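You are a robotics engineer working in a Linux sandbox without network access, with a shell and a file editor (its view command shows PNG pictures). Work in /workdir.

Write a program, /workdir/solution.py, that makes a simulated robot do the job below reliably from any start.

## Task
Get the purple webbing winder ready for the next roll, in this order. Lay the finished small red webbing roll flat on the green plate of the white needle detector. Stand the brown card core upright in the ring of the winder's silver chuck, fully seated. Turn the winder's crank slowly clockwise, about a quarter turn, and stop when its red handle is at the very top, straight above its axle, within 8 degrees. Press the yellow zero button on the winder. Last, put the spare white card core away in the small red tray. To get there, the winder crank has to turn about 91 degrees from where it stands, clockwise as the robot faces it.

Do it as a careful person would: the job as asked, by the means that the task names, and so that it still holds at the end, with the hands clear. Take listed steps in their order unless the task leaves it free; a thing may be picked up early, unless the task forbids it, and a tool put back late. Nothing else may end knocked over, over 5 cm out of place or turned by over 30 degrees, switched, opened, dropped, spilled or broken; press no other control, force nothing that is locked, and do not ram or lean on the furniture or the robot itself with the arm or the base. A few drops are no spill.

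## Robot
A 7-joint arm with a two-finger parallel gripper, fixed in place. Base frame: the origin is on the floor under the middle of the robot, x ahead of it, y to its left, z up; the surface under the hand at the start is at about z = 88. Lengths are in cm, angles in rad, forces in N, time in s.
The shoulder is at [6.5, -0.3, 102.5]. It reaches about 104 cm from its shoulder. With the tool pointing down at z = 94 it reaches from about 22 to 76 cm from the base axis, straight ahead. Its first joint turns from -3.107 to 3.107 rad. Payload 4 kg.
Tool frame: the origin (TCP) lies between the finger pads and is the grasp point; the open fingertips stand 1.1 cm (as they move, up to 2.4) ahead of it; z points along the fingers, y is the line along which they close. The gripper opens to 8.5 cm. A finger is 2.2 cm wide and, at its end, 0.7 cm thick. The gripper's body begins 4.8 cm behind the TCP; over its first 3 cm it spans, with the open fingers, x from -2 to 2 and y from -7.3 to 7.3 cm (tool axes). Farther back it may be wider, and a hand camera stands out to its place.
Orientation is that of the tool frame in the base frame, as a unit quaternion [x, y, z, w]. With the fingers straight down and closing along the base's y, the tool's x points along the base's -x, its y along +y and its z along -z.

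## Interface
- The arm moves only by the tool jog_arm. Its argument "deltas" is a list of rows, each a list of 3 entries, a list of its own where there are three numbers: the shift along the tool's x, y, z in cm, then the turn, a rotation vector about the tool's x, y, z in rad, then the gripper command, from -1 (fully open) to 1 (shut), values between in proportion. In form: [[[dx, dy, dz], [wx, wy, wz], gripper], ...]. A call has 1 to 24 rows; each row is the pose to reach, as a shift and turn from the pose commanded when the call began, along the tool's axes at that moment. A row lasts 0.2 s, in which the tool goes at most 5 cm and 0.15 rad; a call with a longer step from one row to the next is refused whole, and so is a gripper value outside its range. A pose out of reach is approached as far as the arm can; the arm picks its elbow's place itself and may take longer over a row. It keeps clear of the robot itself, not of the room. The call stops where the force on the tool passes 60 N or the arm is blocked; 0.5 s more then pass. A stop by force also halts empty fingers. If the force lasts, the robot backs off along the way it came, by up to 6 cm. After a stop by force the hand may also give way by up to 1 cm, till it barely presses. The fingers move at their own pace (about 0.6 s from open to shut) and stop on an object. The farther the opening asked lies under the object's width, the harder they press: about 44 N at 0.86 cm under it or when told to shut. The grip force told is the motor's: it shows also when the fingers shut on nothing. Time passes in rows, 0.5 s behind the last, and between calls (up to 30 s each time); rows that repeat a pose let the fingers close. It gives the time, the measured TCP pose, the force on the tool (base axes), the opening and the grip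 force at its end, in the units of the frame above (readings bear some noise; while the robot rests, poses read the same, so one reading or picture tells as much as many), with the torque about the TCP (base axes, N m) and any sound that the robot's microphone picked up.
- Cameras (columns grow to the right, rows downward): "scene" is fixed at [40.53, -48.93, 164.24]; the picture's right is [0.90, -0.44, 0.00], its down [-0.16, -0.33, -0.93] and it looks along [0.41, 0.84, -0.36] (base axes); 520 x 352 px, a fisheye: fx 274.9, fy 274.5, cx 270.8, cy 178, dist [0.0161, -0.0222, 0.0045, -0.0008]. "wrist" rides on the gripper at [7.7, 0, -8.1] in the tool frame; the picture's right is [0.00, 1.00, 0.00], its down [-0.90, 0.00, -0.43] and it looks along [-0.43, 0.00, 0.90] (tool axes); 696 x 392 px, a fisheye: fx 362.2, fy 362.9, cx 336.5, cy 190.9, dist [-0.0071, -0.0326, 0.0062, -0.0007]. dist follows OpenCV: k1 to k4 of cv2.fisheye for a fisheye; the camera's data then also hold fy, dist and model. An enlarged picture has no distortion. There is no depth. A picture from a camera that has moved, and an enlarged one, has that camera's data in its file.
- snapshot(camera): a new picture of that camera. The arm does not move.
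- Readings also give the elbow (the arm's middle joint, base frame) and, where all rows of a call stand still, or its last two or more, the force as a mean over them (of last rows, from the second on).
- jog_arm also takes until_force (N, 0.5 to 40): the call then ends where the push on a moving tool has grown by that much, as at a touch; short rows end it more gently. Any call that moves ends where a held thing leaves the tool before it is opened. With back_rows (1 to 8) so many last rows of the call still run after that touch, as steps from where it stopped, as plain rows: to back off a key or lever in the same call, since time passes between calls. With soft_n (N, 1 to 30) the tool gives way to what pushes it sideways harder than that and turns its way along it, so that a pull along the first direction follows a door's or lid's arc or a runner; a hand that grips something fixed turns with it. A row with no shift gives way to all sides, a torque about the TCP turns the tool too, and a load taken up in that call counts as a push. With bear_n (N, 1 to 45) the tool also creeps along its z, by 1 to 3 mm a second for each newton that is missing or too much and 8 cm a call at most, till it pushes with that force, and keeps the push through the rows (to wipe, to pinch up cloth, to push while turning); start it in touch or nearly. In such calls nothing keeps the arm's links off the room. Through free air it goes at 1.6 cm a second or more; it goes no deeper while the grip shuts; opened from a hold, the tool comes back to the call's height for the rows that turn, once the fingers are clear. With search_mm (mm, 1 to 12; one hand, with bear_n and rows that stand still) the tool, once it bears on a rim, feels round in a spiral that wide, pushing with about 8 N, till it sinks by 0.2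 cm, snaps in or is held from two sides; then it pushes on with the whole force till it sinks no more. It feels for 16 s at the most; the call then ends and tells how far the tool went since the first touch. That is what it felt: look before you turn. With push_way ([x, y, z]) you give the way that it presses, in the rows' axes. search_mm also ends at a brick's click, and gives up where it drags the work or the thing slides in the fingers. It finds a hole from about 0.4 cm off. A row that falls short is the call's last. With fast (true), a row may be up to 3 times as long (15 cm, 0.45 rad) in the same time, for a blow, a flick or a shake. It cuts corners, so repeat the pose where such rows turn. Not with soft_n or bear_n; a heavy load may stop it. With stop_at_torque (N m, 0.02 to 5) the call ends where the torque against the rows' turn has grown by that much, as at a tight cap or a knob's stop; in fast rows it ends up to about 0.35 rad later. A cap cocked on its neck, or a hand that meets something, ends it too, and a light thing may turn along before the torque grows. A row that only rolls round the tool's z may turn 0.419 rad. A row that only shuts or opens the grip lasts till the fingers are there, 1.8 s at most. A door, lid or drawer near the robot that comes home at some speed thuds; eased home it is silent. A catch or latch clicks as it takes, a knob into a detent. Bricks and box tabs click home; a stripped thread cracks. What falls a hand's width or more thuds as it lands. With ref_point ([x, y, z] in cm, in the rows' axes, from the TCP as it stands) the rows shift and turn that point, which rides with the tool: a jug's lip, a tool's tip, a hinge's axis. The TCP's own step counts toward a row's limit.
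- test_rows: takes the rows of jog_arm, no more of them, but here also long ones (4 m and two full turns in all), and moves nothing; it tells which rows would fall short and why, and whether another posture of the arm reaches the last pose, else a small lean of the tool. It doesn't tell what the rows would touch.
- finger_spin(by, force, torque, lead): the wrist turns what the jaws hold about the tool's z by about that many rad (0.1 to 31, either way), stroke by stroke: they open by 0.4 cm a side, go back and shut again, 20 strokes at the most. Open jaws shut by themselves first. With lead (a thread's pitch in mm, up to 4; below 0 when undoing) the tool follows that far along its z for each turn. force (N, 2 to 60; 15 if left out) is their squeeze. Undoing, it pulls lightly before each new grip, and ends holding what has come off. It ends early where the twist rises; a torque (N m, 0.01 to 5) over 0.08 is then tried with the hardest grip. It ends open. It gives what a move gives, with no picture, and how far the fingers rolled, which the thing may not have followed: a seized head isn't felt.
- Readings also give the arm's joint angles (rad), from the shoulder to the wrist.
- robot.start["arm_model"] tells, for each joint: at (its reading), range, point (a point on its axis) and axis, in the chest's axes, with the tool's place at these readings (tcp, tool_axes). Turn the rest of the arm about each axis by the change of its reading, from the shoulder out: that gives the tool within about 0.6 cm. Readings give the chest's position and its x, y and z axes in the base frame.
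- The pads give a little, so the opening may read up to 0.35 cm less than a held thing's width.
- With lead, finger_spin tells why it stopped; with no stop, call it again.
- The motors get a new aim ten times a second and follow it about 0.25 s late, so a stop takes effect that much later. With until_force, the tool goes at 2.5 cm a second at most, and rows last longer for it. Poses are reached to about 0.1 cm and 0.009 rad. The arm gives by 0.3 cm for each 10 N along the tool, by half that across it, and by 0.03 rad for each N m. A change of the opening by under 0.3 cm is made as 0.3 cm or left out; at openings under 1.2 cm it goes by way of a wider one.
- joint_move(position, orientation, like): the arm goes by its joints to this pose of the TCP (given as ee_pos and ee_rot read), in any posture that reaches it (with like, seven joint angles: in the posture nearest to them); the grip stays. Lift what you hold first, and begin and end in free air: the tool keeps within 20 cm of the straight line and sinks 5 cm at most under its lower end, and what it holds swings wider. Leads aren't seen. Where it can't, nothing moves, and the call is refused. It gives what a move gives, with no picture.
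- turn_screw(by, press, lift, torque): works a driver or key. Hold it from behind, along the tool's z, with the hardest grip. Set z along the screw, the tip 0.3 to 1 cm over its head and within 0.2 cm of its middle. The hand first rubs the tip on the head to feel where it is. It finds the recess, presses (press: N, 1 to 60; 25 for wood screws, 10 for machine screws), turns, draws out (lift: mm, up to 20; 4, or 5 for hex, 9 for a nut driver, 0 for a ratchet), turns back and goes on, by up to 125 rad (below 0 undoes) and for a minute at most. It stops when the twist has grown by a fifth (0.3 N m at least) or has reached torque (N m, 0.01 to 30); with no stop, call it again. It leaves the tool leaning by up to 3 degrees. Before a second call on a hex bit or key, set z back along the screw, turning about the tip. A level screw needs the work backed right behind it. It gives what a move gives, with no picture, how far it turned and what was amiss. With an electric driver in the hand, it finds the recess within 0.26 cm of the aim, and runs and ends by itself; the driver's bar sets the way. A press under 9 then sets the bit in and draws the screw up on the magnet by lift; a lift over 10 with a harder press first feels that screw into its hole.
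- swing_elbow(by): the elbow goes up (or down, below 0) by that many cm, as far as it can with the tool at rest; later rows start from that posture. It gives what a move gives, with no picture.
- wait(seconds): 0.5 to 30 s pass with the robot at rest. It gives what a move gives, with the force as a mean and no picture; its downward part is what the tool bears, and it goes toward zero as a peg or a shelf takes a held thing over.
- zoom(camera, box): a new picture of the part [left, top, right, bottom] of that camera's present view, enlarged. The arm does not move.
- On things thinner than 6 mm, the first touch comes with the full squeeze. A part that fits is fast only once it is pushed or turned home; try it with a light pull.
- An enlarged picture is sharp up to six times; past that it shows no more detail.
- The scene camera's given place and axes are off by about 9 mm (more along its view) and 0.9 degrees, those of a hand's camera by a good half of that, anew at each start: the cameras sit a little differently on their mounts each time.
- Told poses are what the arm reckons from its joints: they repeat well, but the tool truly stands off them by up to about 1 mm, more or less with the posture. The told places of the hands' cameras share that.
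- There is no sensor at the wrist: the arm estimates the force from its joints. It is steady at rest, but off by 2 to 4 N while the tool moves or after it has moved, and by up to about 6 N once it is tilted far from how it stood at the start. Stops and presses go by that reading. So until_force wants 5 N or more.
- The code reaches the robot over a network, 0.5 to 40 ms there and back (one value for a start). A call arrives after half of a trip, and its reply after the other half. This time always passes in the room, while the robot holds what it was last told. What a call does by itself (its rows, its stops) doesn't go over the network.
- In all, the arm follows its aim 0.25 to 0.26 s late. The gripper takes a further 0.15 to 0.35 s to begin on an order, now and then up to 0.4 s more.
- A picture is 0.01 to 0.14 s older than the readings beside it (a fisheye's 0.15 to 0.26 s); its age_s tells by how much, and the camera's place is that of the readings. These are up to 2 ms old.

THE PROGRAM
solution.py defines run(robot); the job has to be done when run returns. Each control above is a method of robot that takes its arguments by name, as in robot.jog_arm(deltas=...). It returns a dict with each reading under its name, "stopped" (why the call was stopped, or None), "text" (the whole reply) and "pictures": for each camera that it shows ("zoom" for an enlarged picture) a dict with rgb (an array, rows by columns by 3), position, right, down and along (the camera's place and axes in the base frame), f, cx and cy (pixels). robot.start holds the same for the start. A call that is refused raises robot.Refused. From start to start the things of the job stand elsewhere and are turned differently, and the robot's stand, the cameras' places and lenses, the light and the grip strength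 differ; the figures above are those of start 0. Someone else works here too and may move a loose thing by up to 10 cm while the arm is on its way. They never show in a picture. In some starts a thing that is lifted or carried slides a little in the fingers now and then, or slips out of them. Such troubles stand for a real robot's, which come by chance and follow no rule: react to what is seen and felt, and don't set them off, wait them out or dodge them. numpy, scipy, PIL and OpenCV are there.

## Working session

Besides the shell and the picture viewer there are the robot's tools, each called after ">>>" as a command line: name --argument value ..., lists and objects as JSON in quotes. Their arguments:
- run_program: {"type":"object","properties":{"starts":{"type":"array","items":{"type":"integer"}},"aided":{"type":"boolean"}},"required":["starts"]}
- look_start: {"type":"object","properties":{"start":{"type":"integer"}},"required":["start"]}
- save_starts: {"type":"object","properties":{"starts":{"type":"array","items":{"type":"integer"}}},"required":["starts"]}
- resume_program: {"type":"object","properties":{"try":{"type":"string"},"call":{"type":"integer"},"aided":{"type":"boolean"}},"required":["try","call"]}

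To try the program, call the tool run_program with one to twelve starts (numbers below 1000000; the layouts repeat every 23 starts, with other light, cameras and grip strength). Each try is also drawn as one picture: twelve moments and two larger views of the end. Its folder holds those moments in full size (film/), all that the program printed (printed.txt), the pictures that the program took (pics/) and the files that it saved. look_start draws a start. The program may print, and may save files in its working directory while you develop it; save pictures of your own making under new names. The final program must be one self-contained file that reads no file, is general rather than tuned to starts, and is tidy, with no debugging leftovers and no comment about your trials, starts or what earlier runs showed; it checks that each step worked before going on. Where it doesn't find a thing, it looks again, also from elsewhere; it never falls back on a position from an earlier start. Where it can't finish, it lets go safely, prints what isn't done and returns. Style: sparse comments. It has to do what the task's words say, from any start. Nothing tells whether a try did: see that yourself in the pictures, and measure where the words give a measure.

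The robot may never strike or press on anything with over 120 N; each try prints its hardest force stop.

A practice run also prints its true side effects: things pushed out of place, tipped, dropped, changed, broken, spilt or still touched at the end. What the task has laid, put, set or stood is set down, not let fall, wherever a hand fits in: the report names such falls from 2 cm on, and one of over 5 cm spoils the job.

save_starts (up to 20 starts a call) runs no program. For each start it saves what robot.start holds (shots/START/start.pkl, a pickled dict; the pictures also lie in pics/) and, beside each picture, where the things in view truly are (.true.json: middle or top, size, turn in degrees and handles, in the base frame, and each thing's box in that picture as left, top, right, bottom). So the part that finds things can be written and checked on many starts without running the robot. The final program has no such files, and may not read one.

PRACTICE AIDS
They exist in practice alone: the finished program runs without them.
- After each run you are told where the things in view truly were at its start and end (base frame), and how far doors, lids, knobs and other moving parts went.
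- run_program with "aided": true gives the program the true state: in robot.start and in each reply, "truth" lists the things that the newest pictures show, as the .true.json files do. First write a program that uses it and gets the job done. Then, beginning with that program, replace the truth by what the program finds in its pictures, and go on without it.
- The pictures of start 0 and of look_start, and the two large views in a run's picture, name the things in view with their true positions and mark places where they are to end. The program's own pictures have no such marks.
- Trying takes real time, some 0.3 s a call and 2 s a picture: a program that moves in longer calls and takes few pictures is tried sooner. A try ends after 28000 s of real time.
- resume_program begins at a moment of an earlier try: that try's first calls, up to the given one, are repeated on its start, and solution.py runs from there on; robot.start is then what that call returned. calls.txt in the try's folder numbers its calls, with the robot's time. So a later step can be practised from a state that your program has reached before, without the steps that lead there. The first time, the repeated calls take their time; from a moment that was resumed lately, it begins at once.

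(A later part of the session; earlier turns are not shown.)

View /workdir/v/a.png

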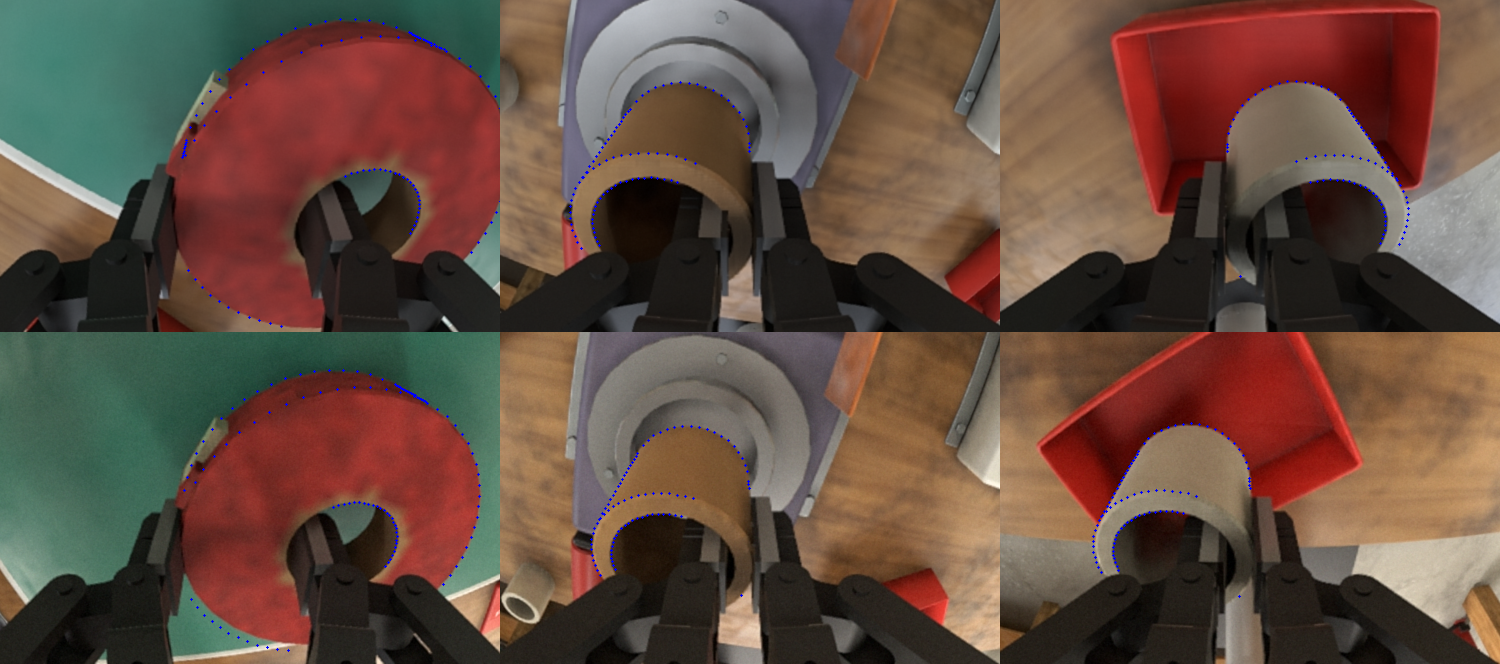

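```bash
cd /workdir && wc -l src/*.py dev/*.py && cat src/10_base.py src/20_view.py
```

```text
   176 src/10_base.py
   285 src/20_view.py
   178 src/25_find.py
    97 src/28_room.py
    98 src/30_arm.py
   408 src/40_job.py
    78 dev/arm.py
    50 dev/base.py
    27 dev/bench.py
    11 dev/bench_make.py
    86 dev/cam.py
    16 dev/e1.py
    31 dev/e2.py
    58 dev/e3.py
    25 dev/e4.py
    47 dev/e5.py
    14 dev/e6.py
     9 dev/e7.py
    15 dev/joints.py
    16 dev/layouts.py
    12 dev/main1.py
    50 dev/main2.py
    71 dev/mock.py
    36 dev/off.py
    24 dev/rec.py
    14 dev/states.py
    19 dev/t_dbg.py
    17 dev/t_dbg2.py
    38 dev/t_fall.py
    19 dev/t_hand.py
  2025 total
"""Ready the webbing winder: roll off, fresh core on, crank up, counter zeroed, spare core away.

Lengths are in cm and angles in degrees. Things are found with the hand camera; the sizes below
describe the things themselves, with heights counted from the bench top.
"""
from collections import namedtuple

import cv2
import numpy as np
from scipy.ndimage import map_coordinates
from scipy.optimize import least_squares
from scipy.spatial.transform import Rotation as Rot

UP = np.array([0.0, 0.0, 1.0])
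BENCH = 88.0

Tube = namedtuple("Tube", "outer inner height")
CORE = Tube(2.58, 1.9, 5.5)
ROLL = Tube(5.4, 1.9, 2.5)
RED, BROWN, WHITE = "red roll", "brown core", "white core"
TUBES = {RED: ROLL, BROWN: CORE, WHITE: CORE}
TRAY_SIZE = np.array([15.0, 10.0, 5.5])
TRAY_WALL = 0.35
PLATE_TOP, PANEL_HEIGHT = 6.3, 14.0
CLUTTER_TOP = 7.0

# The winder's own frame lies on the bench under the chuck, with x toward the zero button.
PLATTER_RADIUS, PLATTER_TOP = 5.87, 11.4
RING_INNER, RING_OUTER, RING_TOP = 3.1, 3.8, 12.6
BUTTON, BUTTON_X, BUTTON_TOP = Tube(1.14, 0, 0.4), 15.0, 16.9
HANDLE, HANDLE_X = Tube(1.3, 0, 7.8), -13.6
AXLE_HEIGHT, CRANK_LENGTH, CRANK_X = 9.5, 6.0, -8.7
WINDER_BOXES = [
    ((-10.0, -11.3, 0), (47.0, 11.3, 2.0)),
    ((-7.6, -6.6, 0), (7.6, 6.6, 11.0)),
    ((10.0, -4.8, 0), (18.5, 4.8, 16.2)),
    ((3.8, -7.0, 11.0), (20.0, -4.2, 15.8)),
    ((20.0, -10.5, 0), (46.0, 10.5, 18.0)),
]

CAMERA_PLACE = np.array([7.7, 0.0, -8.1])
CAMERA_GAZE = np.array([-0.43, 0.0, 0.903])
PAD_EDGES = [((1.0, 4.45, 0.87), (1.0, 4.8, 0.87)), ((0.6, 4.245, 1.08), (-0.6, 4.245, 1.08)),
             ((-1.045, 4.245, 0.4), (-1.045, 4.245, -2.0)), ((1.1, 4.84, 0.7), (1.1, 4.84, 0.3))]
FULLY_OPEN = 8.5
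HOVER = 6.7
EDGE_POINTS = 72


class Failed(Exception):
    """The job cannot go on."""


class Mishap(Failed):
    """A step went wrong, but may be tried again."""


class NoWay(Mishap):
    """A move would not be clear or within reach."""


Lie = namedtuple("Lie", "centre axis")
Edge = namedtuple("Edge", "points outward shows dark_inside", defaults=(True, False))


class Fit(namedtuple("Fit", "x seen met")):
    def good(self, least_seen, least_met):
        return self.seen >= least_seen and self.met >= least_met * self.seen


class Pose(namedtuple("Pose", "pos axes")):
    def shifted(self, by):
        return Pose(self.pos + by, self.axes)

    def carry(self, points):
        return self.pos + points @ self.axes.T


def turn(axis, degrees):
    c, s = np.cos(np.radians(degrees)), np.sin(np.radians(degrees))
    return np.roll([[1, 0, 0], [0, c, -s], [0, s, c]], "xyz".index(axis), (0, 1))


def hand(yaw, tilt, lean=0.0):
    """Tool axes: fingers down, the camera's side toward yaw, the tips tilted that way."""
    return turn("z", yaw) @ turn("y", -tilt) @ turn("x", lean) * [1, -1, -1]


def wrap(degrees):
    return (degrees + 180) % 360 - 180


def heading(degrees):
    a = np.radians(degrees)
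    return np.stack([np.cos(a), np.sin(a), np.zeros_like(a)], -1)


def direction(vector):
    return np.degrees(np.arctan2(vector[1], vector[0]))


def at_height(point, z):
    return np.array([point[0], point[1], z], float)


def apart(a, b):
    return float(np.hypot(a[0] - b[0], a[1] - b[1]))


def unit(vector):
    return vector / np.linalg.norm(vector)


def slant(axis):
    return np.degrees(np.arccos(min(abs(axis[2]), 1.0)))


def upright_to(axis):
    """The least rotation that takes the vertical to the axis."""
    x, y, z = axis
    k = 1 / max(1 + z, 1e-9)
    return np.array([[1 - k * x * x, -k * x * y, x], [-k * x * y, 1 - k * y * y, y], [-x, -y, z]])


def circle(centre, radius, axis=UP, n=48):
    return centre + radius * heading(np.arange(n) * 360 / n) @ upright_to(axis).T


def cylinder(tube, lie, n=32):
    return np.vstack([circle(lie.centre + s * lie.axis * tube.height / 2, tube.outer, lie.axis, n) for s in (-1, 1)])


def rim(centre, radius, axis=UP):
    outward = circle(0, 1, axis, EDGE_POINTS)
    return Edge(centre + radius * outward, outward)


def box_corners(foot, yaw, size):
    corners = np.array([[x, y, z] for x in (-0.5, 0.5) for y in (-0.5, 0.5) for z in (0, 1)])
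    return foot + (corners * size) @ turn("z", yaw).T


def tip_reach(opening):
    """How far the fingertips stand ahead of the TCP."""
    return np.sqrt(5.75 ** 2 - (opening / 2 - 0.57) ** 2) - 3.3


def finger_parts(opening):
    """The links of both fingers in the tool frame, each as (ball centres, ball radius)."""
    y, z = opening / 2, tip_reach(opening)
    swing = np.arctan2(z + 3.3, y - 0.57) - np.arctan2(4.4, 3.7) - 0.13
    knuckle = (3.06 + 3.18 * np.cos(swing), -8.35 + 3.18 * np.sin(swing))
    inner, outer = (y + 0.75, z - 4.45), (y + 2.55, z - 5.1)
    bars = [((y + 0.38, z - 0.38), (y + 0.38, z - 3.5), 0.38, 1.1),
            ((y + 0.6, z - 1.5), (y + 0.7, z - 3.8), 0.55, 1.1),
            (inner, outer, 0.6, 1.4), (outer, knuckle, 0.65, 1.4), (inner, (1.3, -7.75), 0.6, 1.95)]
    parts = []
    for side in (-1, 1):
        for a, b, radius, half in bars:
            n = int(apart(a, b) / 0.9) + 2
            parts.append((np.array([[x, side * p[0], p[1]] for p in np.linspace(a, b, n)
                                    for x in (radius - half, 0, half - radius)]), radius))
    return parts


def hand_balls(opening):
    """Fingers, gripper body, camera and wrist as rows of x, y, z, radius in the tool frame."""
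    body = [[0, 0, -10.2, 3.9], [0, 0, -13, 4.2], [0, 0, -17, 4.5], [0, 0, -22, 4.5], [0, 0, -27, 4.7],
            [0, 0, -31, 5.5], [-4.6, 0, -7.6, 2.2], [-4.6, 0, -9.2, 2.2], [8.3, 0, -9.2, 2.1],
            [5.5, 0, -11, 1.3], [6, 2.5, -15.5, 2.6], [6, -2.5, -15.5, 2.6]]
    return np.vstack([np.c_[p, np.full(len(p), r)] for p, r in finger_parts(opening)] + [body])


def tube_balls(tube, lie):
    ends = cylinder(Tube(tube.outer - 0.3, 0, tube.height - 0.6), lie, int(7 * tube.outer))
    return np.c_[ends, np.full(len(ends), 0.3)]


def grow(mask, radius):
    """Dilate a mask by so many pixels, or erode it if the radius is negative."""
    disc = cv2.getStructuringElement(cv2.MORPH_ELLIPSE, (2 * abs(radius) + 1,) * 2)
    return (cv2.dilate if radius > 0 else cv2.erode)(mask.astype(np.uint8), disc) > 0


def colour_mask(rgb, name):
    hsv = cv2.cvtColor(cv2.GaussianBlur(rgb, (0, 0), 0.7).astype(np.float32) / 255, cv2.COLOR_RGB2HSV)
    hue, sat, val = np.moveaxis(hsv, -1, 0)
    centre, width, least_sat, least_val = {"red": (0, 13, 0.45, 0.1), "yellow": (47, 11, 0.55, 0.4),
                                           "green": (158, 30, 0.3, 0.15), "purple": (260, 50, 0.1, 0.12),
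                                           "brown": (28, 13, 0.27, 0.05)}[name]
    return (abs(wrap(hue - centre)) < width) & (sat > least_sat) & (val > least_val)


def blobs(mask, least):
    """The mask's connected parts of at least so many pixels, largest first."""
    _, labels, stats, _ = cv2.connectedComponentsWithStats(mask.astype(np.uint8))
    areas = stats[1:, cv2.CC_STAT_AREA]
    return [labels == i + 1 for i in np.argsort(-areas) if areas[i] >= least]


class View:
    """A picture of the hand camera; mount corrects the camera's told place (shift, turn; tool axes)."""

    def __init__(self, picture, tool, opening, mount):
        self.picture, self.tool, self.opening = picture, tool, opening
        self.rgb = np.ascontiguousarray(picture["rgb"], np.uint8)
        self.smooth = cv2.GaussianBlur(self.rgb.astype(np.float32), (0, 0), 0.7)
        self.focal = np.array([picture["f"], picture.get("fy", picture["f"])], float)
        self.middle = np.array([picture["cx"], picture["cy"]], float)
        self.angles = np.linspace(0, 1.35, 700)
        if picture.get("model") == "fisheye":
            self.radii = self.angles * np.polyval([*picture["dist"][::-1], 1], self.angles ** 2)
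        else:
            self.radii = np.tan(self.angles)
        self.remount(mount)

    def placed(self, mount):
        told = np.array([self.picture[k] for k in ("right", "down", "along")], float).T
        return (np.array(self.picture["position"], float) + self.tool.axes @ mount[:3],
                Rot.from_rotvec(self.tool.axes @ mount[3:]).as_matrix() @ told)

    def remount(self, mount):
        self.pos, self.axes = self.placed(mount)
        self.clear = ~grow(grow(self.rgb.max(-1) < 6, -4), 8)
        self.clear[:2] = self.clear[-2:] = self.clear[:, :2] = self.clear[:, -2:] = False
        for points, radius in finger_parts(self.opening):
            self.hide(self.tool.carry(points), radius + (0.2 if mount.any() else 0.9))

    def hide(self, points, margin):
        self.clear &= ~self.cover(points, margin)

    def cover(self, points, margin=0.0):
        """The pixels that the convex body with these corners takes up."""
        hull = cv2.convexHull(np.round(self.project(points)).astype(np.int32))
        mask = cv2.fillConvexPoly(np.zeros(self.rgb.shape[:2], np.uint8), hull, 1)
        if margin:
            cv2.polylines(mask, [hull], True, 1, int(2 * margin / self.pixel_size(points.mean(0))) + 1)
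        return mask > 0

    def pixel_size(self, point):
        return np.linalg.norm(point - self.pos) / self.focal[0]

    def project(self, points, mount=None):
        pos, axes = (self.pos, self.axes) if mount is None else self.placed(mount)
        v = (np.asarray(points, float) - pos) @ axes
        r = np.maximum(np.hypot(v[..., 0], v[..., 1]), 1e-9)
        bent = np.interp(np.arctan2(r, v[..., 2]), self.angles, self.radii)
        return self.middle + self.focal * v[..., :2] * (bent / r)[..., None]

    def straighten(self, points):
        """Like project, for a lens without distortion."""
        v = (points - self.pos) @ self.axes
        return self.focal[0] * v[:, :2] / np.maximum(v[:, 2:], 0.1)

    def on_level(self, pixels, z, mount=None):
        """Where the pixels' rays meet the height z."""
        pos, axes = (self.pos, self.axes) if mount is None else self.placed(mount)
        m = (np.asarray(pixels, float) - self.middle) / self.focal
        r = np.maximum(np.linalg.norm(m, axis=-1), 1e-9)
        t = np.interp(r, self.radii, self.angles)
        rays = np.concatenate([m * (np.sin(t) / r)[..., None], np.cos(t)[..., None]], -1) @ axes.T
        return pos + rays * ((z - pos[2]) / np.minimum(rays[..., 2], -1e-3))[..., None]

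    def read(self, pixels, image=None):
        """Colours (or values of image) at a 2-d array of pixels, and which of them are in clear view."""
        uv = np.asarray(pixels, np.float32)
        values = cv2.remap(self.smooth if image is None else image, uv, None, cv2.INTER_LINEAR)
        return values, cv2.remap(self.clear.astype(np.uint8), uv, None, cv2.INTER_NEAREST) > 0

    def flatten(self, grid, image=None):
        return self.read(self.project(grid), image)

    def sees(self, points):
        return self.flatten(np.atleast_2d(points)[None])[1][0]


def level_grid(centre, half, step):
    offsets = np.arange(-half, half + step / 2, step)
    x, y = np.meshgrid(offsets, offsets, indexing="ij")
    return np.asarray(centre, float) + np.stack([x, y, np.zeros_like(x)], -1)


def grain_matches(a, b, grid):
    """Pixels of two views that show the same spots of the bench's grain."""
    patch, search = 14, 22
    flats = []
    for view in (a, b):
        rgb, seen = view.flatten(grid)
        grey = np.log(rgb.mean(-1) + 10)
        wood = grow(grow(colour_mask(rgb.astype(np.uint8), "brown"), 8), -8)
        flats.append((cv2.GaussianBlur(grey, (0, 0), 1) - cv2.GaussianBlur(grey, (0, 0), 8), seen & wood))
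    usable = grow(flats[0][1] & flats[1][1], -patch)
    edge = patch + search + 1
    usable[:edge] = usable[-edge:] = usable[:, :edge] = usable[:, -edge:] = False
    spots = cv2.goodFeaturesToTrack(flats[0][0], 150, 0.01, 10, mask=usable.astype(np.uint8), blockSize=15)
    here, there = [], []
    for j, i in np.zeros((0, 2), int) if spots is None else spots[:, 0].astype(int):
        likeness = cv2.matchTemplate(flats[1][0][i - edge:i + edge + 1, j - edge:j + edge + 1],
                                     flats[0][0][i - patch:i + patch + 1, j - patch:j + patch + 1],
                                     cv2.TM_CCOEFF_NORMED)
        u, v = np.unravel_index(likeness.argmax(), likeness.shape)
        if likeness[u, v] > 0.75 and 0 < min(u, v) and max(u, v) < len(likeness) - 1:
            shift = [k - search - 1 + (c[0] - c[2]) / min(2 * (c[0] + c[2] - 2 * c[1]), -1e-9)
                     for k, c in ((u, likeness[u - 1:u + 2, v]), (v, likeness[u, v - 1:v + 2]))]
            here.append(grid[i, j])
            there.append(grid[i, j] + np.array([*shift, 0]) * (grid[1, 0, 0] - grid[0, 0, 0]))
    return a.project(np.reshape(here, (-1, 3))), b.project(np.reshape(there, (-1, 3)))


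def finger_outline(views):
    """Each pixel's signed distance from the open fingers: they alone are without colour in every view."""
    chroma = np.max([np.ptp(view.smooth, axis=-1) for view in views], 0)
    fingers = (chroma < 0.5 * np.median(chroma)).astype(np.uint8)
    out, inside = (cv2.distanceTransform(mask, cv2.DIST_L2, 5) for mask in (1 - fingers, fingers))
    return cv2.GaussianBlur(out - inside, (0, 0), 0.8)


def calibrate(views, centre):
    """The camera's mount error that fits the fingers' outline and makes the views agree on the grain.

    Also returns whether it does so well.
    """
    mount, grid = np.zeros(6), level_grid(at_height(centre, BENCH), 42, 0.16)
    outline, pad = finger_outline(views), np.vstack([np.linspace(a, b, 6) for a, b in PAD_EDGES])
    pads = views[0].tool.carry(np.vstack([pad, pad * [1, -1, 1]]))

    def pad_gaps(x):
        return map_coordinates(outline, views[0].project(pads, x)[:, ::-1].T, order=1, mode="nearest")

    def grain_gaps(x):
        return np.vstack([a.on_level(p, BENCH, x) - b.on_level(q, BENCH, x) for a, b, p, q in pairs])[:, :2]

    for stages in (((0, 0.4), (0.05, 0.4)), ((0.15, 0.4), (0.15, 0.1))):
        pairs = [(a, b, *grain_matches(a, b, grid)) for i, a in enumerate(views) for b in views[:i]]
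        for weight, scale in stages:
            mount = least_squares(lambda x: np.r_[grain_gaps(x).ravel(), weight * pad_gaps(x), 0.1 * x[:3], 5 * x[3:]],
                                  mount, loss="cauchy", f_scale=scale, x_scale=[1, 1, 1, 0.02, 0.02, 0.02]).x
        for view in views:
            view.remount(mount)
    agreeing = (np.linalg.norm(grain_gaps(mount), axis=1) < 0.3).sum()
    return mount, agreeing > 40 and np.median(abs(pad_gaps(mount))) < 2


def hull_distance(corners, points):
    """Signed distance of 2-d points from the convex hull of the corners."""
    hull = corners[cv2.convexHull(corners.astype(np.float32), returnPoints=False).ravel()]
    edges = np.roll(hull, -1, 0) - hull
    normals = edges[:, ::-1] * [1, -1] / np.maximum(np.linalg.norm(edges, axis=1, keepdims=True), 1e-9)
    return (points @ normals.T - (hull * normals).sum(1)).max(1)


def fit_outline(shown, body, guesses):
    """Fit the convex body(x) to coloured patches, given as (view, patch) pairs.

    Returns x and the shares of the body's outline that are in view and that run along a patch's border.
    """
    borders = []
    for view, patch in shown:
        contours = cv2.findContours(patch.astype(np.uint8), cv2.RETR_EXTERNAL, cv2.CHAIN_APPROX_NONE)[0]
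        pixels = np.vstack([c[:, 0] for c in contours] + [np.zeros((0, 2), int)])
        pixels = pixels[grow(view.clear, -1)[pixels[:, 1], pixels[:, 0]]]
        if len(pixels) < 15:
            return Fit(np.array(guesses[0], float), 0.0, 0.0)
        borders.append((view, view.straighten(view.on_level(pixels, view.pos[2] - 10))))

    def misses(x):
        corners = body(x)
        return np.concatenate([hull_distance(view.straighten(corners), border[::2]) + 0.5 for view, border in borders])

    fits = []
    for x in guesses:
        for scale in (6, 1.5):
            fit = least_squares(misses, x, loss="cauchy", f_scale=scale, x_scale="jac", max_nfev=25)
            x = fit.x
        fits.append(fit)
    x = min(fits, key=lambda fit: fit.cost).x
    corners, shares = body(x), []
    for view, border in borders:
        ring = corners[cv2.convexHull(view.straighten(corners).astype(np.float32), returnPoints=False).ravel()]
        outline = np.vstack([np.linspace(a, b, int(np.linalg.norm(b - a) / 0.3) + 1, endpoint=False)
                             for a, b in zip(ring, np.roll(ring, -1, 0))])
        seen = view.sees(outline)
        gaps = np.linalg.norm(view.straighten(outline)[:, None] - border, axis=-1).min(1)
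        shares.append([seen.mean(), (seen & (gaps < max(2.5, 0.3 / view.pixel_size(corners.mean(0))))).mean()])
    return Fit(x, *np.mean(shares, 0))


def trace(view, edge, reach):
    """Along an expected edge: the strongest one within reach, its normal, and where it is found and in view."""
    steps = np.linspace(-reach, reach, 33)
    pixels = view.project(edge.points[:, None] + steps[:, None] * edge.outward[:, None])
    rgb, seen = view.read(pixels)
    seen = seen.all(1) & edge.shows
    slope = np.gradient(np.log(rgb + 25), axis=1)
    slope = slope.mean(-1) if edge.dark_inside else np.linalg.norm(slope, axis=-1) / np.sqrt(3)
    slope = cv2.GaussianBlur(slope, (5, 3), 0) * (1 - 0.4 * (steps / reach) ** 2)
    best, rows = slope.argmax(1), np.arange(len(pixels))
    stride = pixels[:, 17] - pixels[:, 16]
    length = np.maximum(np.linalg.norm(stride, axis=1), 1e-9)
    found = seen & (best > 0) & (best < 32) & (slope[rows, best] > 0.008 * length)
    return pixels[rows, best], stride / length[:, None], found, seen


def fit_edges(views, edges, x, reaches=(0.55, 0.4, 0.3)):
    """Fit the expected edges(x, eye) to those in the views; returns like fit_outline."""
    def misses(x):
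        return np.concatenate([
            ((view.project(edge.points) - pixels) * normal).sum(1)[found]
            * min(1.0, view.pixel_size(edge.points[0]) / 0.08)
            for view, row in zip(views, traces) for edge, (pixels, normal, found, _) in zip(edges(x, view.pos), row)])

    x = np.array(x, float)
    for reach in reaches:
        expected = [edges(x, view.pos) for view in views]
        traces = [[trace(view, edge, reach) for edge in row] for view, row in zip(views, expected)]
        gaps = misses(x)
        if len(gaps) < 20:
            return Fit(x, 0.0, 0.0)
        slopes = np.array([misses(x + 0.01 * d) - gaps for d in np.eye(len(x))]) / 0.01
        step = np.zeros(len(x))
        for scale in reach * np.array([12, 6, 4, 3, 3]):
            weighted = slopes / (1 + ((gaps + step @ slopes) / scale) ** 2)
            step = -np.linalg.solve(weighted @ slopes.T + 8 * np.eye(len(x)), weighted @ gaps)
        x = x + step
    total = sum(np.sum(edge.shows * np.ones(EDGE_POINTS)) for row in expected for edge in row)
    return Fit(x, sum(seen.sum() for row in traces for *_, seen in row) / total, (abs(misses(x)) < 1).sum() / total)


def ring_scores(view, grid, axis):
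    """For each point of a grid: by how much nearly all of a core's end face there outshines its hole."""
    bright = np.log(view.smooth.mean(-1) + 15)
    u, v = circle(np.zeros(3), 1.0, axis, 4)[:2]
    middle, along_u, along_v = [p.astype(np.float32) for p in (
        view.project(grid), *((view.project(grid + w) - view.project(grid - w)) / 2 for w in (u, v)))]
    rises = []
    for c, s, _ in heading(np.arange(0, 360, 18)):
        (hole, a), (face, b) = [view.read(middle + float(r * c) * along_u + float(r * s) * along_v, bright)
                                for r in (CORE.inner - 0.4, (CORE.inner + CORE.outer) / 2)]
        rises.append(np.where(a & b, face - hole, 9))
    rises = np.sort(rises, 0)
    count = (rises < 9).sum(0)
    sight = view.pos - grid
    facing = sight @ axis > 0.35 * np.linalg.norm(sight, axis=-1)
    return np.where(facing & (count >= 11), np.take_along_axis(rises, count[None] // 4, 0)[0], -9)


def lump_scores(view, grid):
    """For each point of a grid: how fully sharp edges enclose a plain patch of a core's size round it."""
    step = grid[1, 0, 0] - grid[0, 0, 0]
    rgb, seen = view.flatten(grid)
    slope = np.linalg.norm(np.gradient(np.log(rgb + 25), axis=(0, 1)), axis=(0, 3))
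    sharp = (slope - cv2.GaussianBlur(slope, (0, 0), 0.6 / step)).clip(0, 0.03) / 0.03 * seen
    radii = np.linalg.norm(level_grid([0, 0, 0], 4, step), axis=-1)
    ring, disc = (part / part.sum() for part in (abs(radii - CORE.outer - 0.5) < step, radii < CORE.outer - 0.7))
    return (cv2.filter2D(cv2.dilate(sharp, np.ones((round(1.4 / step),) * 2)), -1, ring)
            - cv2.filter2D(4 * sharp + ~seen, -1, disc))


def peaks(scores, least, most):
    tops = np.argwhere((scores >= cv2.dilate(scores, np.ones((11, 11)))) & (scores > least))
    return sorted(map(tuple, tops), key=lambda p: -scores[p])[:most]
```

```bash
cd /workdir && cat src/25_find.py src/28_room.py
```

```text
def patches(view, colour, z, least, most):
    """Patches of a colour, each with its points at the height z, whose area there lies in the range."""
    for patch in blobs(colour_mask(view.rgb, colour) & view.clear, 20):
        points = view.on_level(np.argwhere(patch)[:, ::-1], z)[:, :2].astype(np.float32)
        if least < cv2.contourArea(cv2.convexHull(points)) < most and apart(points.mean(0), view.pos) < 70:
            yield patch, points


def best_fit(fits, least_seen, least_met):
    return max((fit for fit in fits if fit.good(least_seen, least_met)), key=lambda fit: fit.met, default=None)


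def find_roll(view, z):
    """The roll, lying flat with its middle at the height z."""
    def body(x):
        return cylinder(ROLL, Lie(at_height(x, z), UP))

    fit = best_fit([fit_outline([(view, patch)], body, [points.mean(0)])
                    for patch, points in patches(view, "red", z, 45, 220)], 0.5, 0.7)
    return fit and Lie(at_height(fit.x, z), UP)


def find_tray(view):
    """The tray's foot and yaw."""
    def body(x):
        return box_corners(at_height(x, BENCH), x[2], TRAY_SIZE)

    fits = []
    for patch, points in patches(view, "red", BENCH + TRAY_SIZE[2] / 2, 70, 450):
        middle, _, yaw = cv2.minAreaRect(points)
        fits.append(fit_outline([(view, patch)], body, [[*middle, yaw + k] for k in (0, 45, 90, 135)]))
    fit = best_fit(fits, 0.55, 0.8)
    return fit and (at_height(fit.x, BENCH), fit.x[2])


def find_plate(view):
    """The middle, yaw and size of what shows of the green plate; its x points away from the robot."""
    for _, points in patches(view, "green", BENCH + PLATE_TOP, 450, 1400):
        (x, y), size, yaw = cv2.minAreaRect(points)
        quarters = round((direction([x, y]) - yaw) / 90)
        if min(size) > 18 and max(size) < 45:
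            return np.array([x, y, BENCH + PLATE_TOP]), yaw + 90 * quarters, np.roll(size, quarters)
    return None


def find_button(view, chuck):
    """The top of the yellow button behind the chuck, whose foot on the bench is given."""
    top = chuck[2] + BUTTON_TOP

    def body(x):
        return cylinder(BUTTON, Lie(at_height(x, top - BUTTON.height), UP))

    fit = best_fit([fit_outline([(view, patch)], body, [points.mean(0)])
                    for patch, points in patches(view, "yellow", top, 2, 9)
                    if abs(apart(points.mean(0), chuck) - BUTTON_X) < 2], 0.8, 0.7)
    return fit and at_height(fit.x, top)


def find_chuck(view, near):
    """The foot of the bare chuck's axis on the bench."""
    def rims(x, eye):
        return [rim(at_height(x, near[2] + top), radius) for radius, top in (
            (PLATTER_RADIUS, PLATTER_TOP), (RING_OUTER, RING_TOP), (RING_INNER, RING_TOP))]

    fits = [fit_edges([view], rims, near[:2] + step[:2], (0.35, 0.25))
            for step in (np.zeros(3), *circle(0, 0.5, n=6))]
    fit = best_fit(fits, 0.7, 0.55)
    return fit and at_height(fit.x, near[2])


def find_handle(views, winder):
    """The crank's angle, clockwise from the robot's left, from two views or more."""
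    def body(x):
        return cylinder(HANDLE, Lie(winder.handle(*x), winder.axes[:, 0]))

    reds = [colour_mask(view.rgb, "red") & view.clear for view in views]
    covers = {angle: [view.cover(body([angle])) for view in views] for angle in range(-90, 270, 10)}
    likely = sorted(covers, key=lambda a: -sum((r & c).sum() / (c.sum() + 50) for r, c in zip(reds, covers[a])))
    fits = [fit_outline([(view, red & grow(cover, 8)) for view, red, cover in zip(views, reds, covers[angle])],
                        body, [[angle, HANDLE_X, CRANK_LENGTH]]) for angle in likely[:4]]
    fit = best_fit([fit for fit in fits if abs(fit.x[2] - CRANK_LENGTH) < 0.8], 0.6, 0.6)
    return fit and float(fit.x[0])


def tube_edges(tube, lie, eye):
    """The inner and outer rim of the end that faces the eye, then the rest of the tube's outline."""
    axis = lie.axis * np.copysign(1, (eye - lie.centre) @ lie.axis)
    near, far = (lie.centre + s * tube.height / 2 * axis for s in (1, -1))
    facing, aside = unit(eye - near) @ axis, np.cross(axis, eye - near) + 1e-9
    frame = np.array([np.cross(unit(aside), axis), unit(aside), axis])
    visible = np.degrees(np.arccos(min(tube.outer / np.linalg.norm(aside), 1)))
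    t = np.linspace(-0.9, 0.9, EDGE_POINTS // 4)
    angles = np.r_[180 + t * (180 - visible) if facing > 0 else t * visible, t * visible, [visible] * len(t), [-visible] * len(t)]
    points = lie.centre + (tube.outer * heading(angles) + np.r_[1 + 0 * t, 0 * t - 1, t, t][:, None] * tube.height / 2 * UP) @ frame
    tangents = np.vstack([heading(angles[:2 * len(t)] + 90), [UP] * 2 * len(t)]) @ frame
    outward = np.cross(tangents, eye - points)
    outline = Edge(points, outward / np.linalg.norm(outward, axis=1, keepdims=True),
                   np.repeat([facing < 0.3, facing < 0.92, facing < 0.8, facing < 0.8], len(t)))
    return [rim(near, tube.inner, axis)._replace(shows=facing >= 0.3, dark_inside=tube == CORE),
            rim(near, tube.outer, axis)._replace(shows=facing >= 0.3), outline]


def warmth(rgb):
    return np.log((rgb[..., 0] + 1) / (rgb[..., 2] + 1))


def core_kind(view, lie, wood):
    """Which core shows there, if any; wood is the warmth of the bench's colour."""
    hole, face = tube_edges(CORE, lie, view.pos)[:2]
    lying = slant(lie.axis) > 60
    card = rim(lie.centre, 1.2, unit(view.pos - lie.centre)).points if lying else (hole.points + face.points) / 2
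    rgb, seen = view.flatten(np.stack([card, hole.points - 0.4 * hole.outward]))
    if seen.all(0).mean() < 0.4:
        return None
    card, inside = rgb[:, seen.all(0)] + 1
    colour = np.median(card, 0)
    if np.median(abs(np.log(card / colour)).max(1)) > 0.28 or not lying and np.median(np.log(card / inside)) < 0.5:
        return None
    return BROWN if -0.33 < warmth(colour) - wood < 0.15 else WHITE if -0.8 < warmth(colour) - wood < 0 else None


def find_cores(view, z, wood):
    """The cores that stand with their middles at the height z, as (kind, lie), the clearest first."""
    grid = level_grid(view.on_level(view.middle, z + CORE.height / 2), 42, 0.3)
    found = []
    for spot in peaks(ring_scores(view, grid, UP), 0.1, 8):
        fit = fit_edges([view], lambda x, eye: tube_edges(CORE, Lie(at_height(x, z), UP), eye)[:2], grid[spot][:2])
        lie = Lie(at_height(fit.x, z), UP)
        kind = fit.good(0.45, 0.66) and core_kind(view, lie, wood)
        if kind:
            found.append((fit.met, kind, lie))
    return [(kind, lie) for _, kind, lie in sorted(found, key=lambda f: -f[0])]


def nudged(lie, x):
    return Lie(lie.centre + x[:3], upright_to(lie.axis) @ unit(np.r_[x[3:], 5]))


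def measure_tube(views, tube, guess):
    """Fit a tube's whole lie to views that show it near the guess."""
    def edges(x, eye):
        return tube_edges(tube, nudged(guess, x), eye)

    # the outer rim is left out at first: from afar it is easily taken for the inner one
    rough = fit_edges(views, lambda x, eye: edges(x, eye)[::2], np.zeros(5), (0.9, 0.8, 0.6))
    fit = fit_edges(views, edges, rough.x, (0.45, 0.35, 0.3)) if rough.good(0.3, 0.4) else rough
    return fit._replace(x=nudged(guess, fit.x))


def roll_guesses(view):
    """Rough lies of whatever looks like the roll, at any height and slant."""
    for patch, _ in patches(view, "red", BENCH + 8, 25, 400):
        guess = Lie(view.on_level(np.argwhere(patch).mean(0)[::-1], BENCH + 8), UP)
        for lean in (np.zeros(3), *circle(0, 4.5, n=4)):
            fit = fit_outline([(view, patch)], lambda x: cylinder(ROLL, nudged(guess, x)), [[0, 0, 0, *lean[:2]]])
            if fit.good(0.4, 0.6):
                yield nudged(guess, fit.x)


def core_guesses(view):
    """Rough lies of whatever looks like a core, standing or leaning at any height, or on its side."""
    def grid_at(height, step):
        return level_grid(view.on_level(view.middle, BENCH + height), view.pos[2] - BENCH - height, step)

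    axes = [UP, *(unit(UP + lean) for lean in circle(0, 0.55, n=6))]
    for height in (6, 12, 17):
        grid = grid_at(height, 0.35)
        scores = np.array([ring_scores(view, grid, axis) for axis in axes])
        for i, j in peaks(scores.max(0), 0.25, 3):
            for k in {0, *np.argsort(-scores[:, i, j])[:2]}:
                yield Lie(grid[i, j] - CORE.height / 2 * axes[k], axes[k])
    for height in (3, 14):
        grid = grid_at(height, 0.16)
        for spot in peaks(lump_scores(view, grid), 0.6, 10):
            for yaw in range(0, 180, 30):
                yield Lie(grid[spot], heading(yaw))


def outside(gaps):
    """Signed distance from a body, given the signed gaps along its square directions."""
    return np.linalg.norm(np.maximum(gaps, 0), axis=-1) + np.minimum(gaps.max(-1), 0)


def box_solid(origin, yaw, low, high):
    axes, middle, half = turn("z", yaw), np.add(high, low) / 2, np.subtract(high, low) / 2
    return lambda points: outside(abs((points - origin) @ axes - middle) - half)


def rod_solid(centre, axis, radius, length):
    def distance(points):
        along = (points - centre) @ axis
        across = np.linalg.norm(points - centre - along[..., None] * axis, axis=-1)
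        return outside(np.stack([across - radius, abs(along) - length / 2], -1))
    return distance


def tray_solids(foot, yaw):
    x, y, z = TRAY_SIZE / [2, 2, 1]
    t = TRAY_WALL
    return [box_solid(foot, yaw, low, high) for low, high in (
        ((-x, -y, 0), (x, y, t)), ((-x, -y, 0), (t - x, y, z)), ((x - t, -y, 0), (x, y, z)),
        ((-x, -y, 0), (x, t - y, z)), ((-x, y - t, 0), (x, y, z)))]


def detector_solids(middle, yaw, size):
    x, y = size / 2 + 2.5
    return [box_solid(middle, yaw, (-x, -y, -PLATE_TOP), (x, y, 0)),
            box_solid(middle, yaw, (x - 2.5, -y, -PLATE_TOP), (x + 15, y, PANEL_HEIGHT))]


class Winder:
    def __init__(self, chuck, button):
        self.chuck, self.button, self.yaw = chuck, button, direction(button - chuck)
        self.axes = turn("z", self.yaw)
        self.seat = chuck + (PLATTER_TOP + CORE.height / 2) * UP

    def point(self, local):
        return self.chuck + self.axes @ local

    def handle(self, angle, x=HANDLE_X, reach=CRANK_LENGTH):
        return self.point(turn("x", angle) @ [x, reach, 0] + AXLE_HEIGHT * UP)

    def solids(self):
        return [box_solid(self.chuck, self.yaw, *box) for box in WINDER_BOXES] + [
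            rod_solid(self.chuck + top / 2 * UP, UP, radius, top)
            for radius, top in ((PLATTER_RADIUS, PLATTER_TOP), (RING_OUTER, RING_TOP))]

    def crank_solids(self, angle):
        """The handle, then the crank's arm and hub."""
        ahead = self.axes[:, 0]
        return [rod_solid(self.handle(angle), ahead, HANDLE.outer, HANDLE.height)] + [
            rod_solid(self.handle(angle, CRANK_X, reach), ahead, radius, 2.0)
            for reach, radius in ((0, 2.0), (2.5, 1.3), (4.2, 1.3), (CRANK_LENGTH, 1.3))]


class Room:
    """What the hand has to keep off: named solids, and whatever hides the bench's wood."""

    STEP = 0.5

    def __init__(self, middle):
        self.grid = level_grid(at_height(middle, BENCH), 80, self.STEP)
        self.free = np.zeros(self.grid.shape[:2], bool)
        self.solids = {"bench": [lambda points: points[..., 2] - BENCH], "clutter": [self.clutter]}
        self.mark_free(self.free)

    def mark_free(self, cells):
        self.free = self.free | cells
        self.gaps = self.STEP * cv2.distanceTransform(
            grow(grow(self.free, 3), -3).astype(np.uint8), cv2.DIST_L2, cv2.DIST_MASK_PRECISE)

    def gap(self, points):
        cells = np.round((points - self.grid[0, 0])[..., :2] / self.STEP).astype(int).clip(0, len(self.grid) - 1)
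        return self.gaps[cells[..., 0], cells[..., 1]]

    def clutter(self, points):
        return outside(np.stack([self.gap(points) - self.STEP, points[..., 2] - BENCH - CLUTTER_TOP], -1))

    def note(self, view):
        wood, seen = view.flatten(self.grid, colour_mask(view.rgb, "brown").astype(np.uint8))
        self.mark_free((wood > 0) & seen & (np.linalg.norm(self.grid - view.pos, axis=-1) < 65))

    def put(self, name, solids):
        self.solids[name] = solids
        self.mark_free(np.min([solid(self.grid) for solid in solids], 0) < 1.8)

    def distance(self, points, but=()):
        return np.min([solid(points) for name, solids in self.solids.items() if name not in but
                       for solid in solids], 0)

    def clearance(self, balls, poses, but=()):
        """The least gap that these balls, riding on the tool, leave over the poses."""
        return (self.distance(np.stack([pose.carry(balls[:, :3]) for pose in poses]), but) - balls[:, 3]).min()
```

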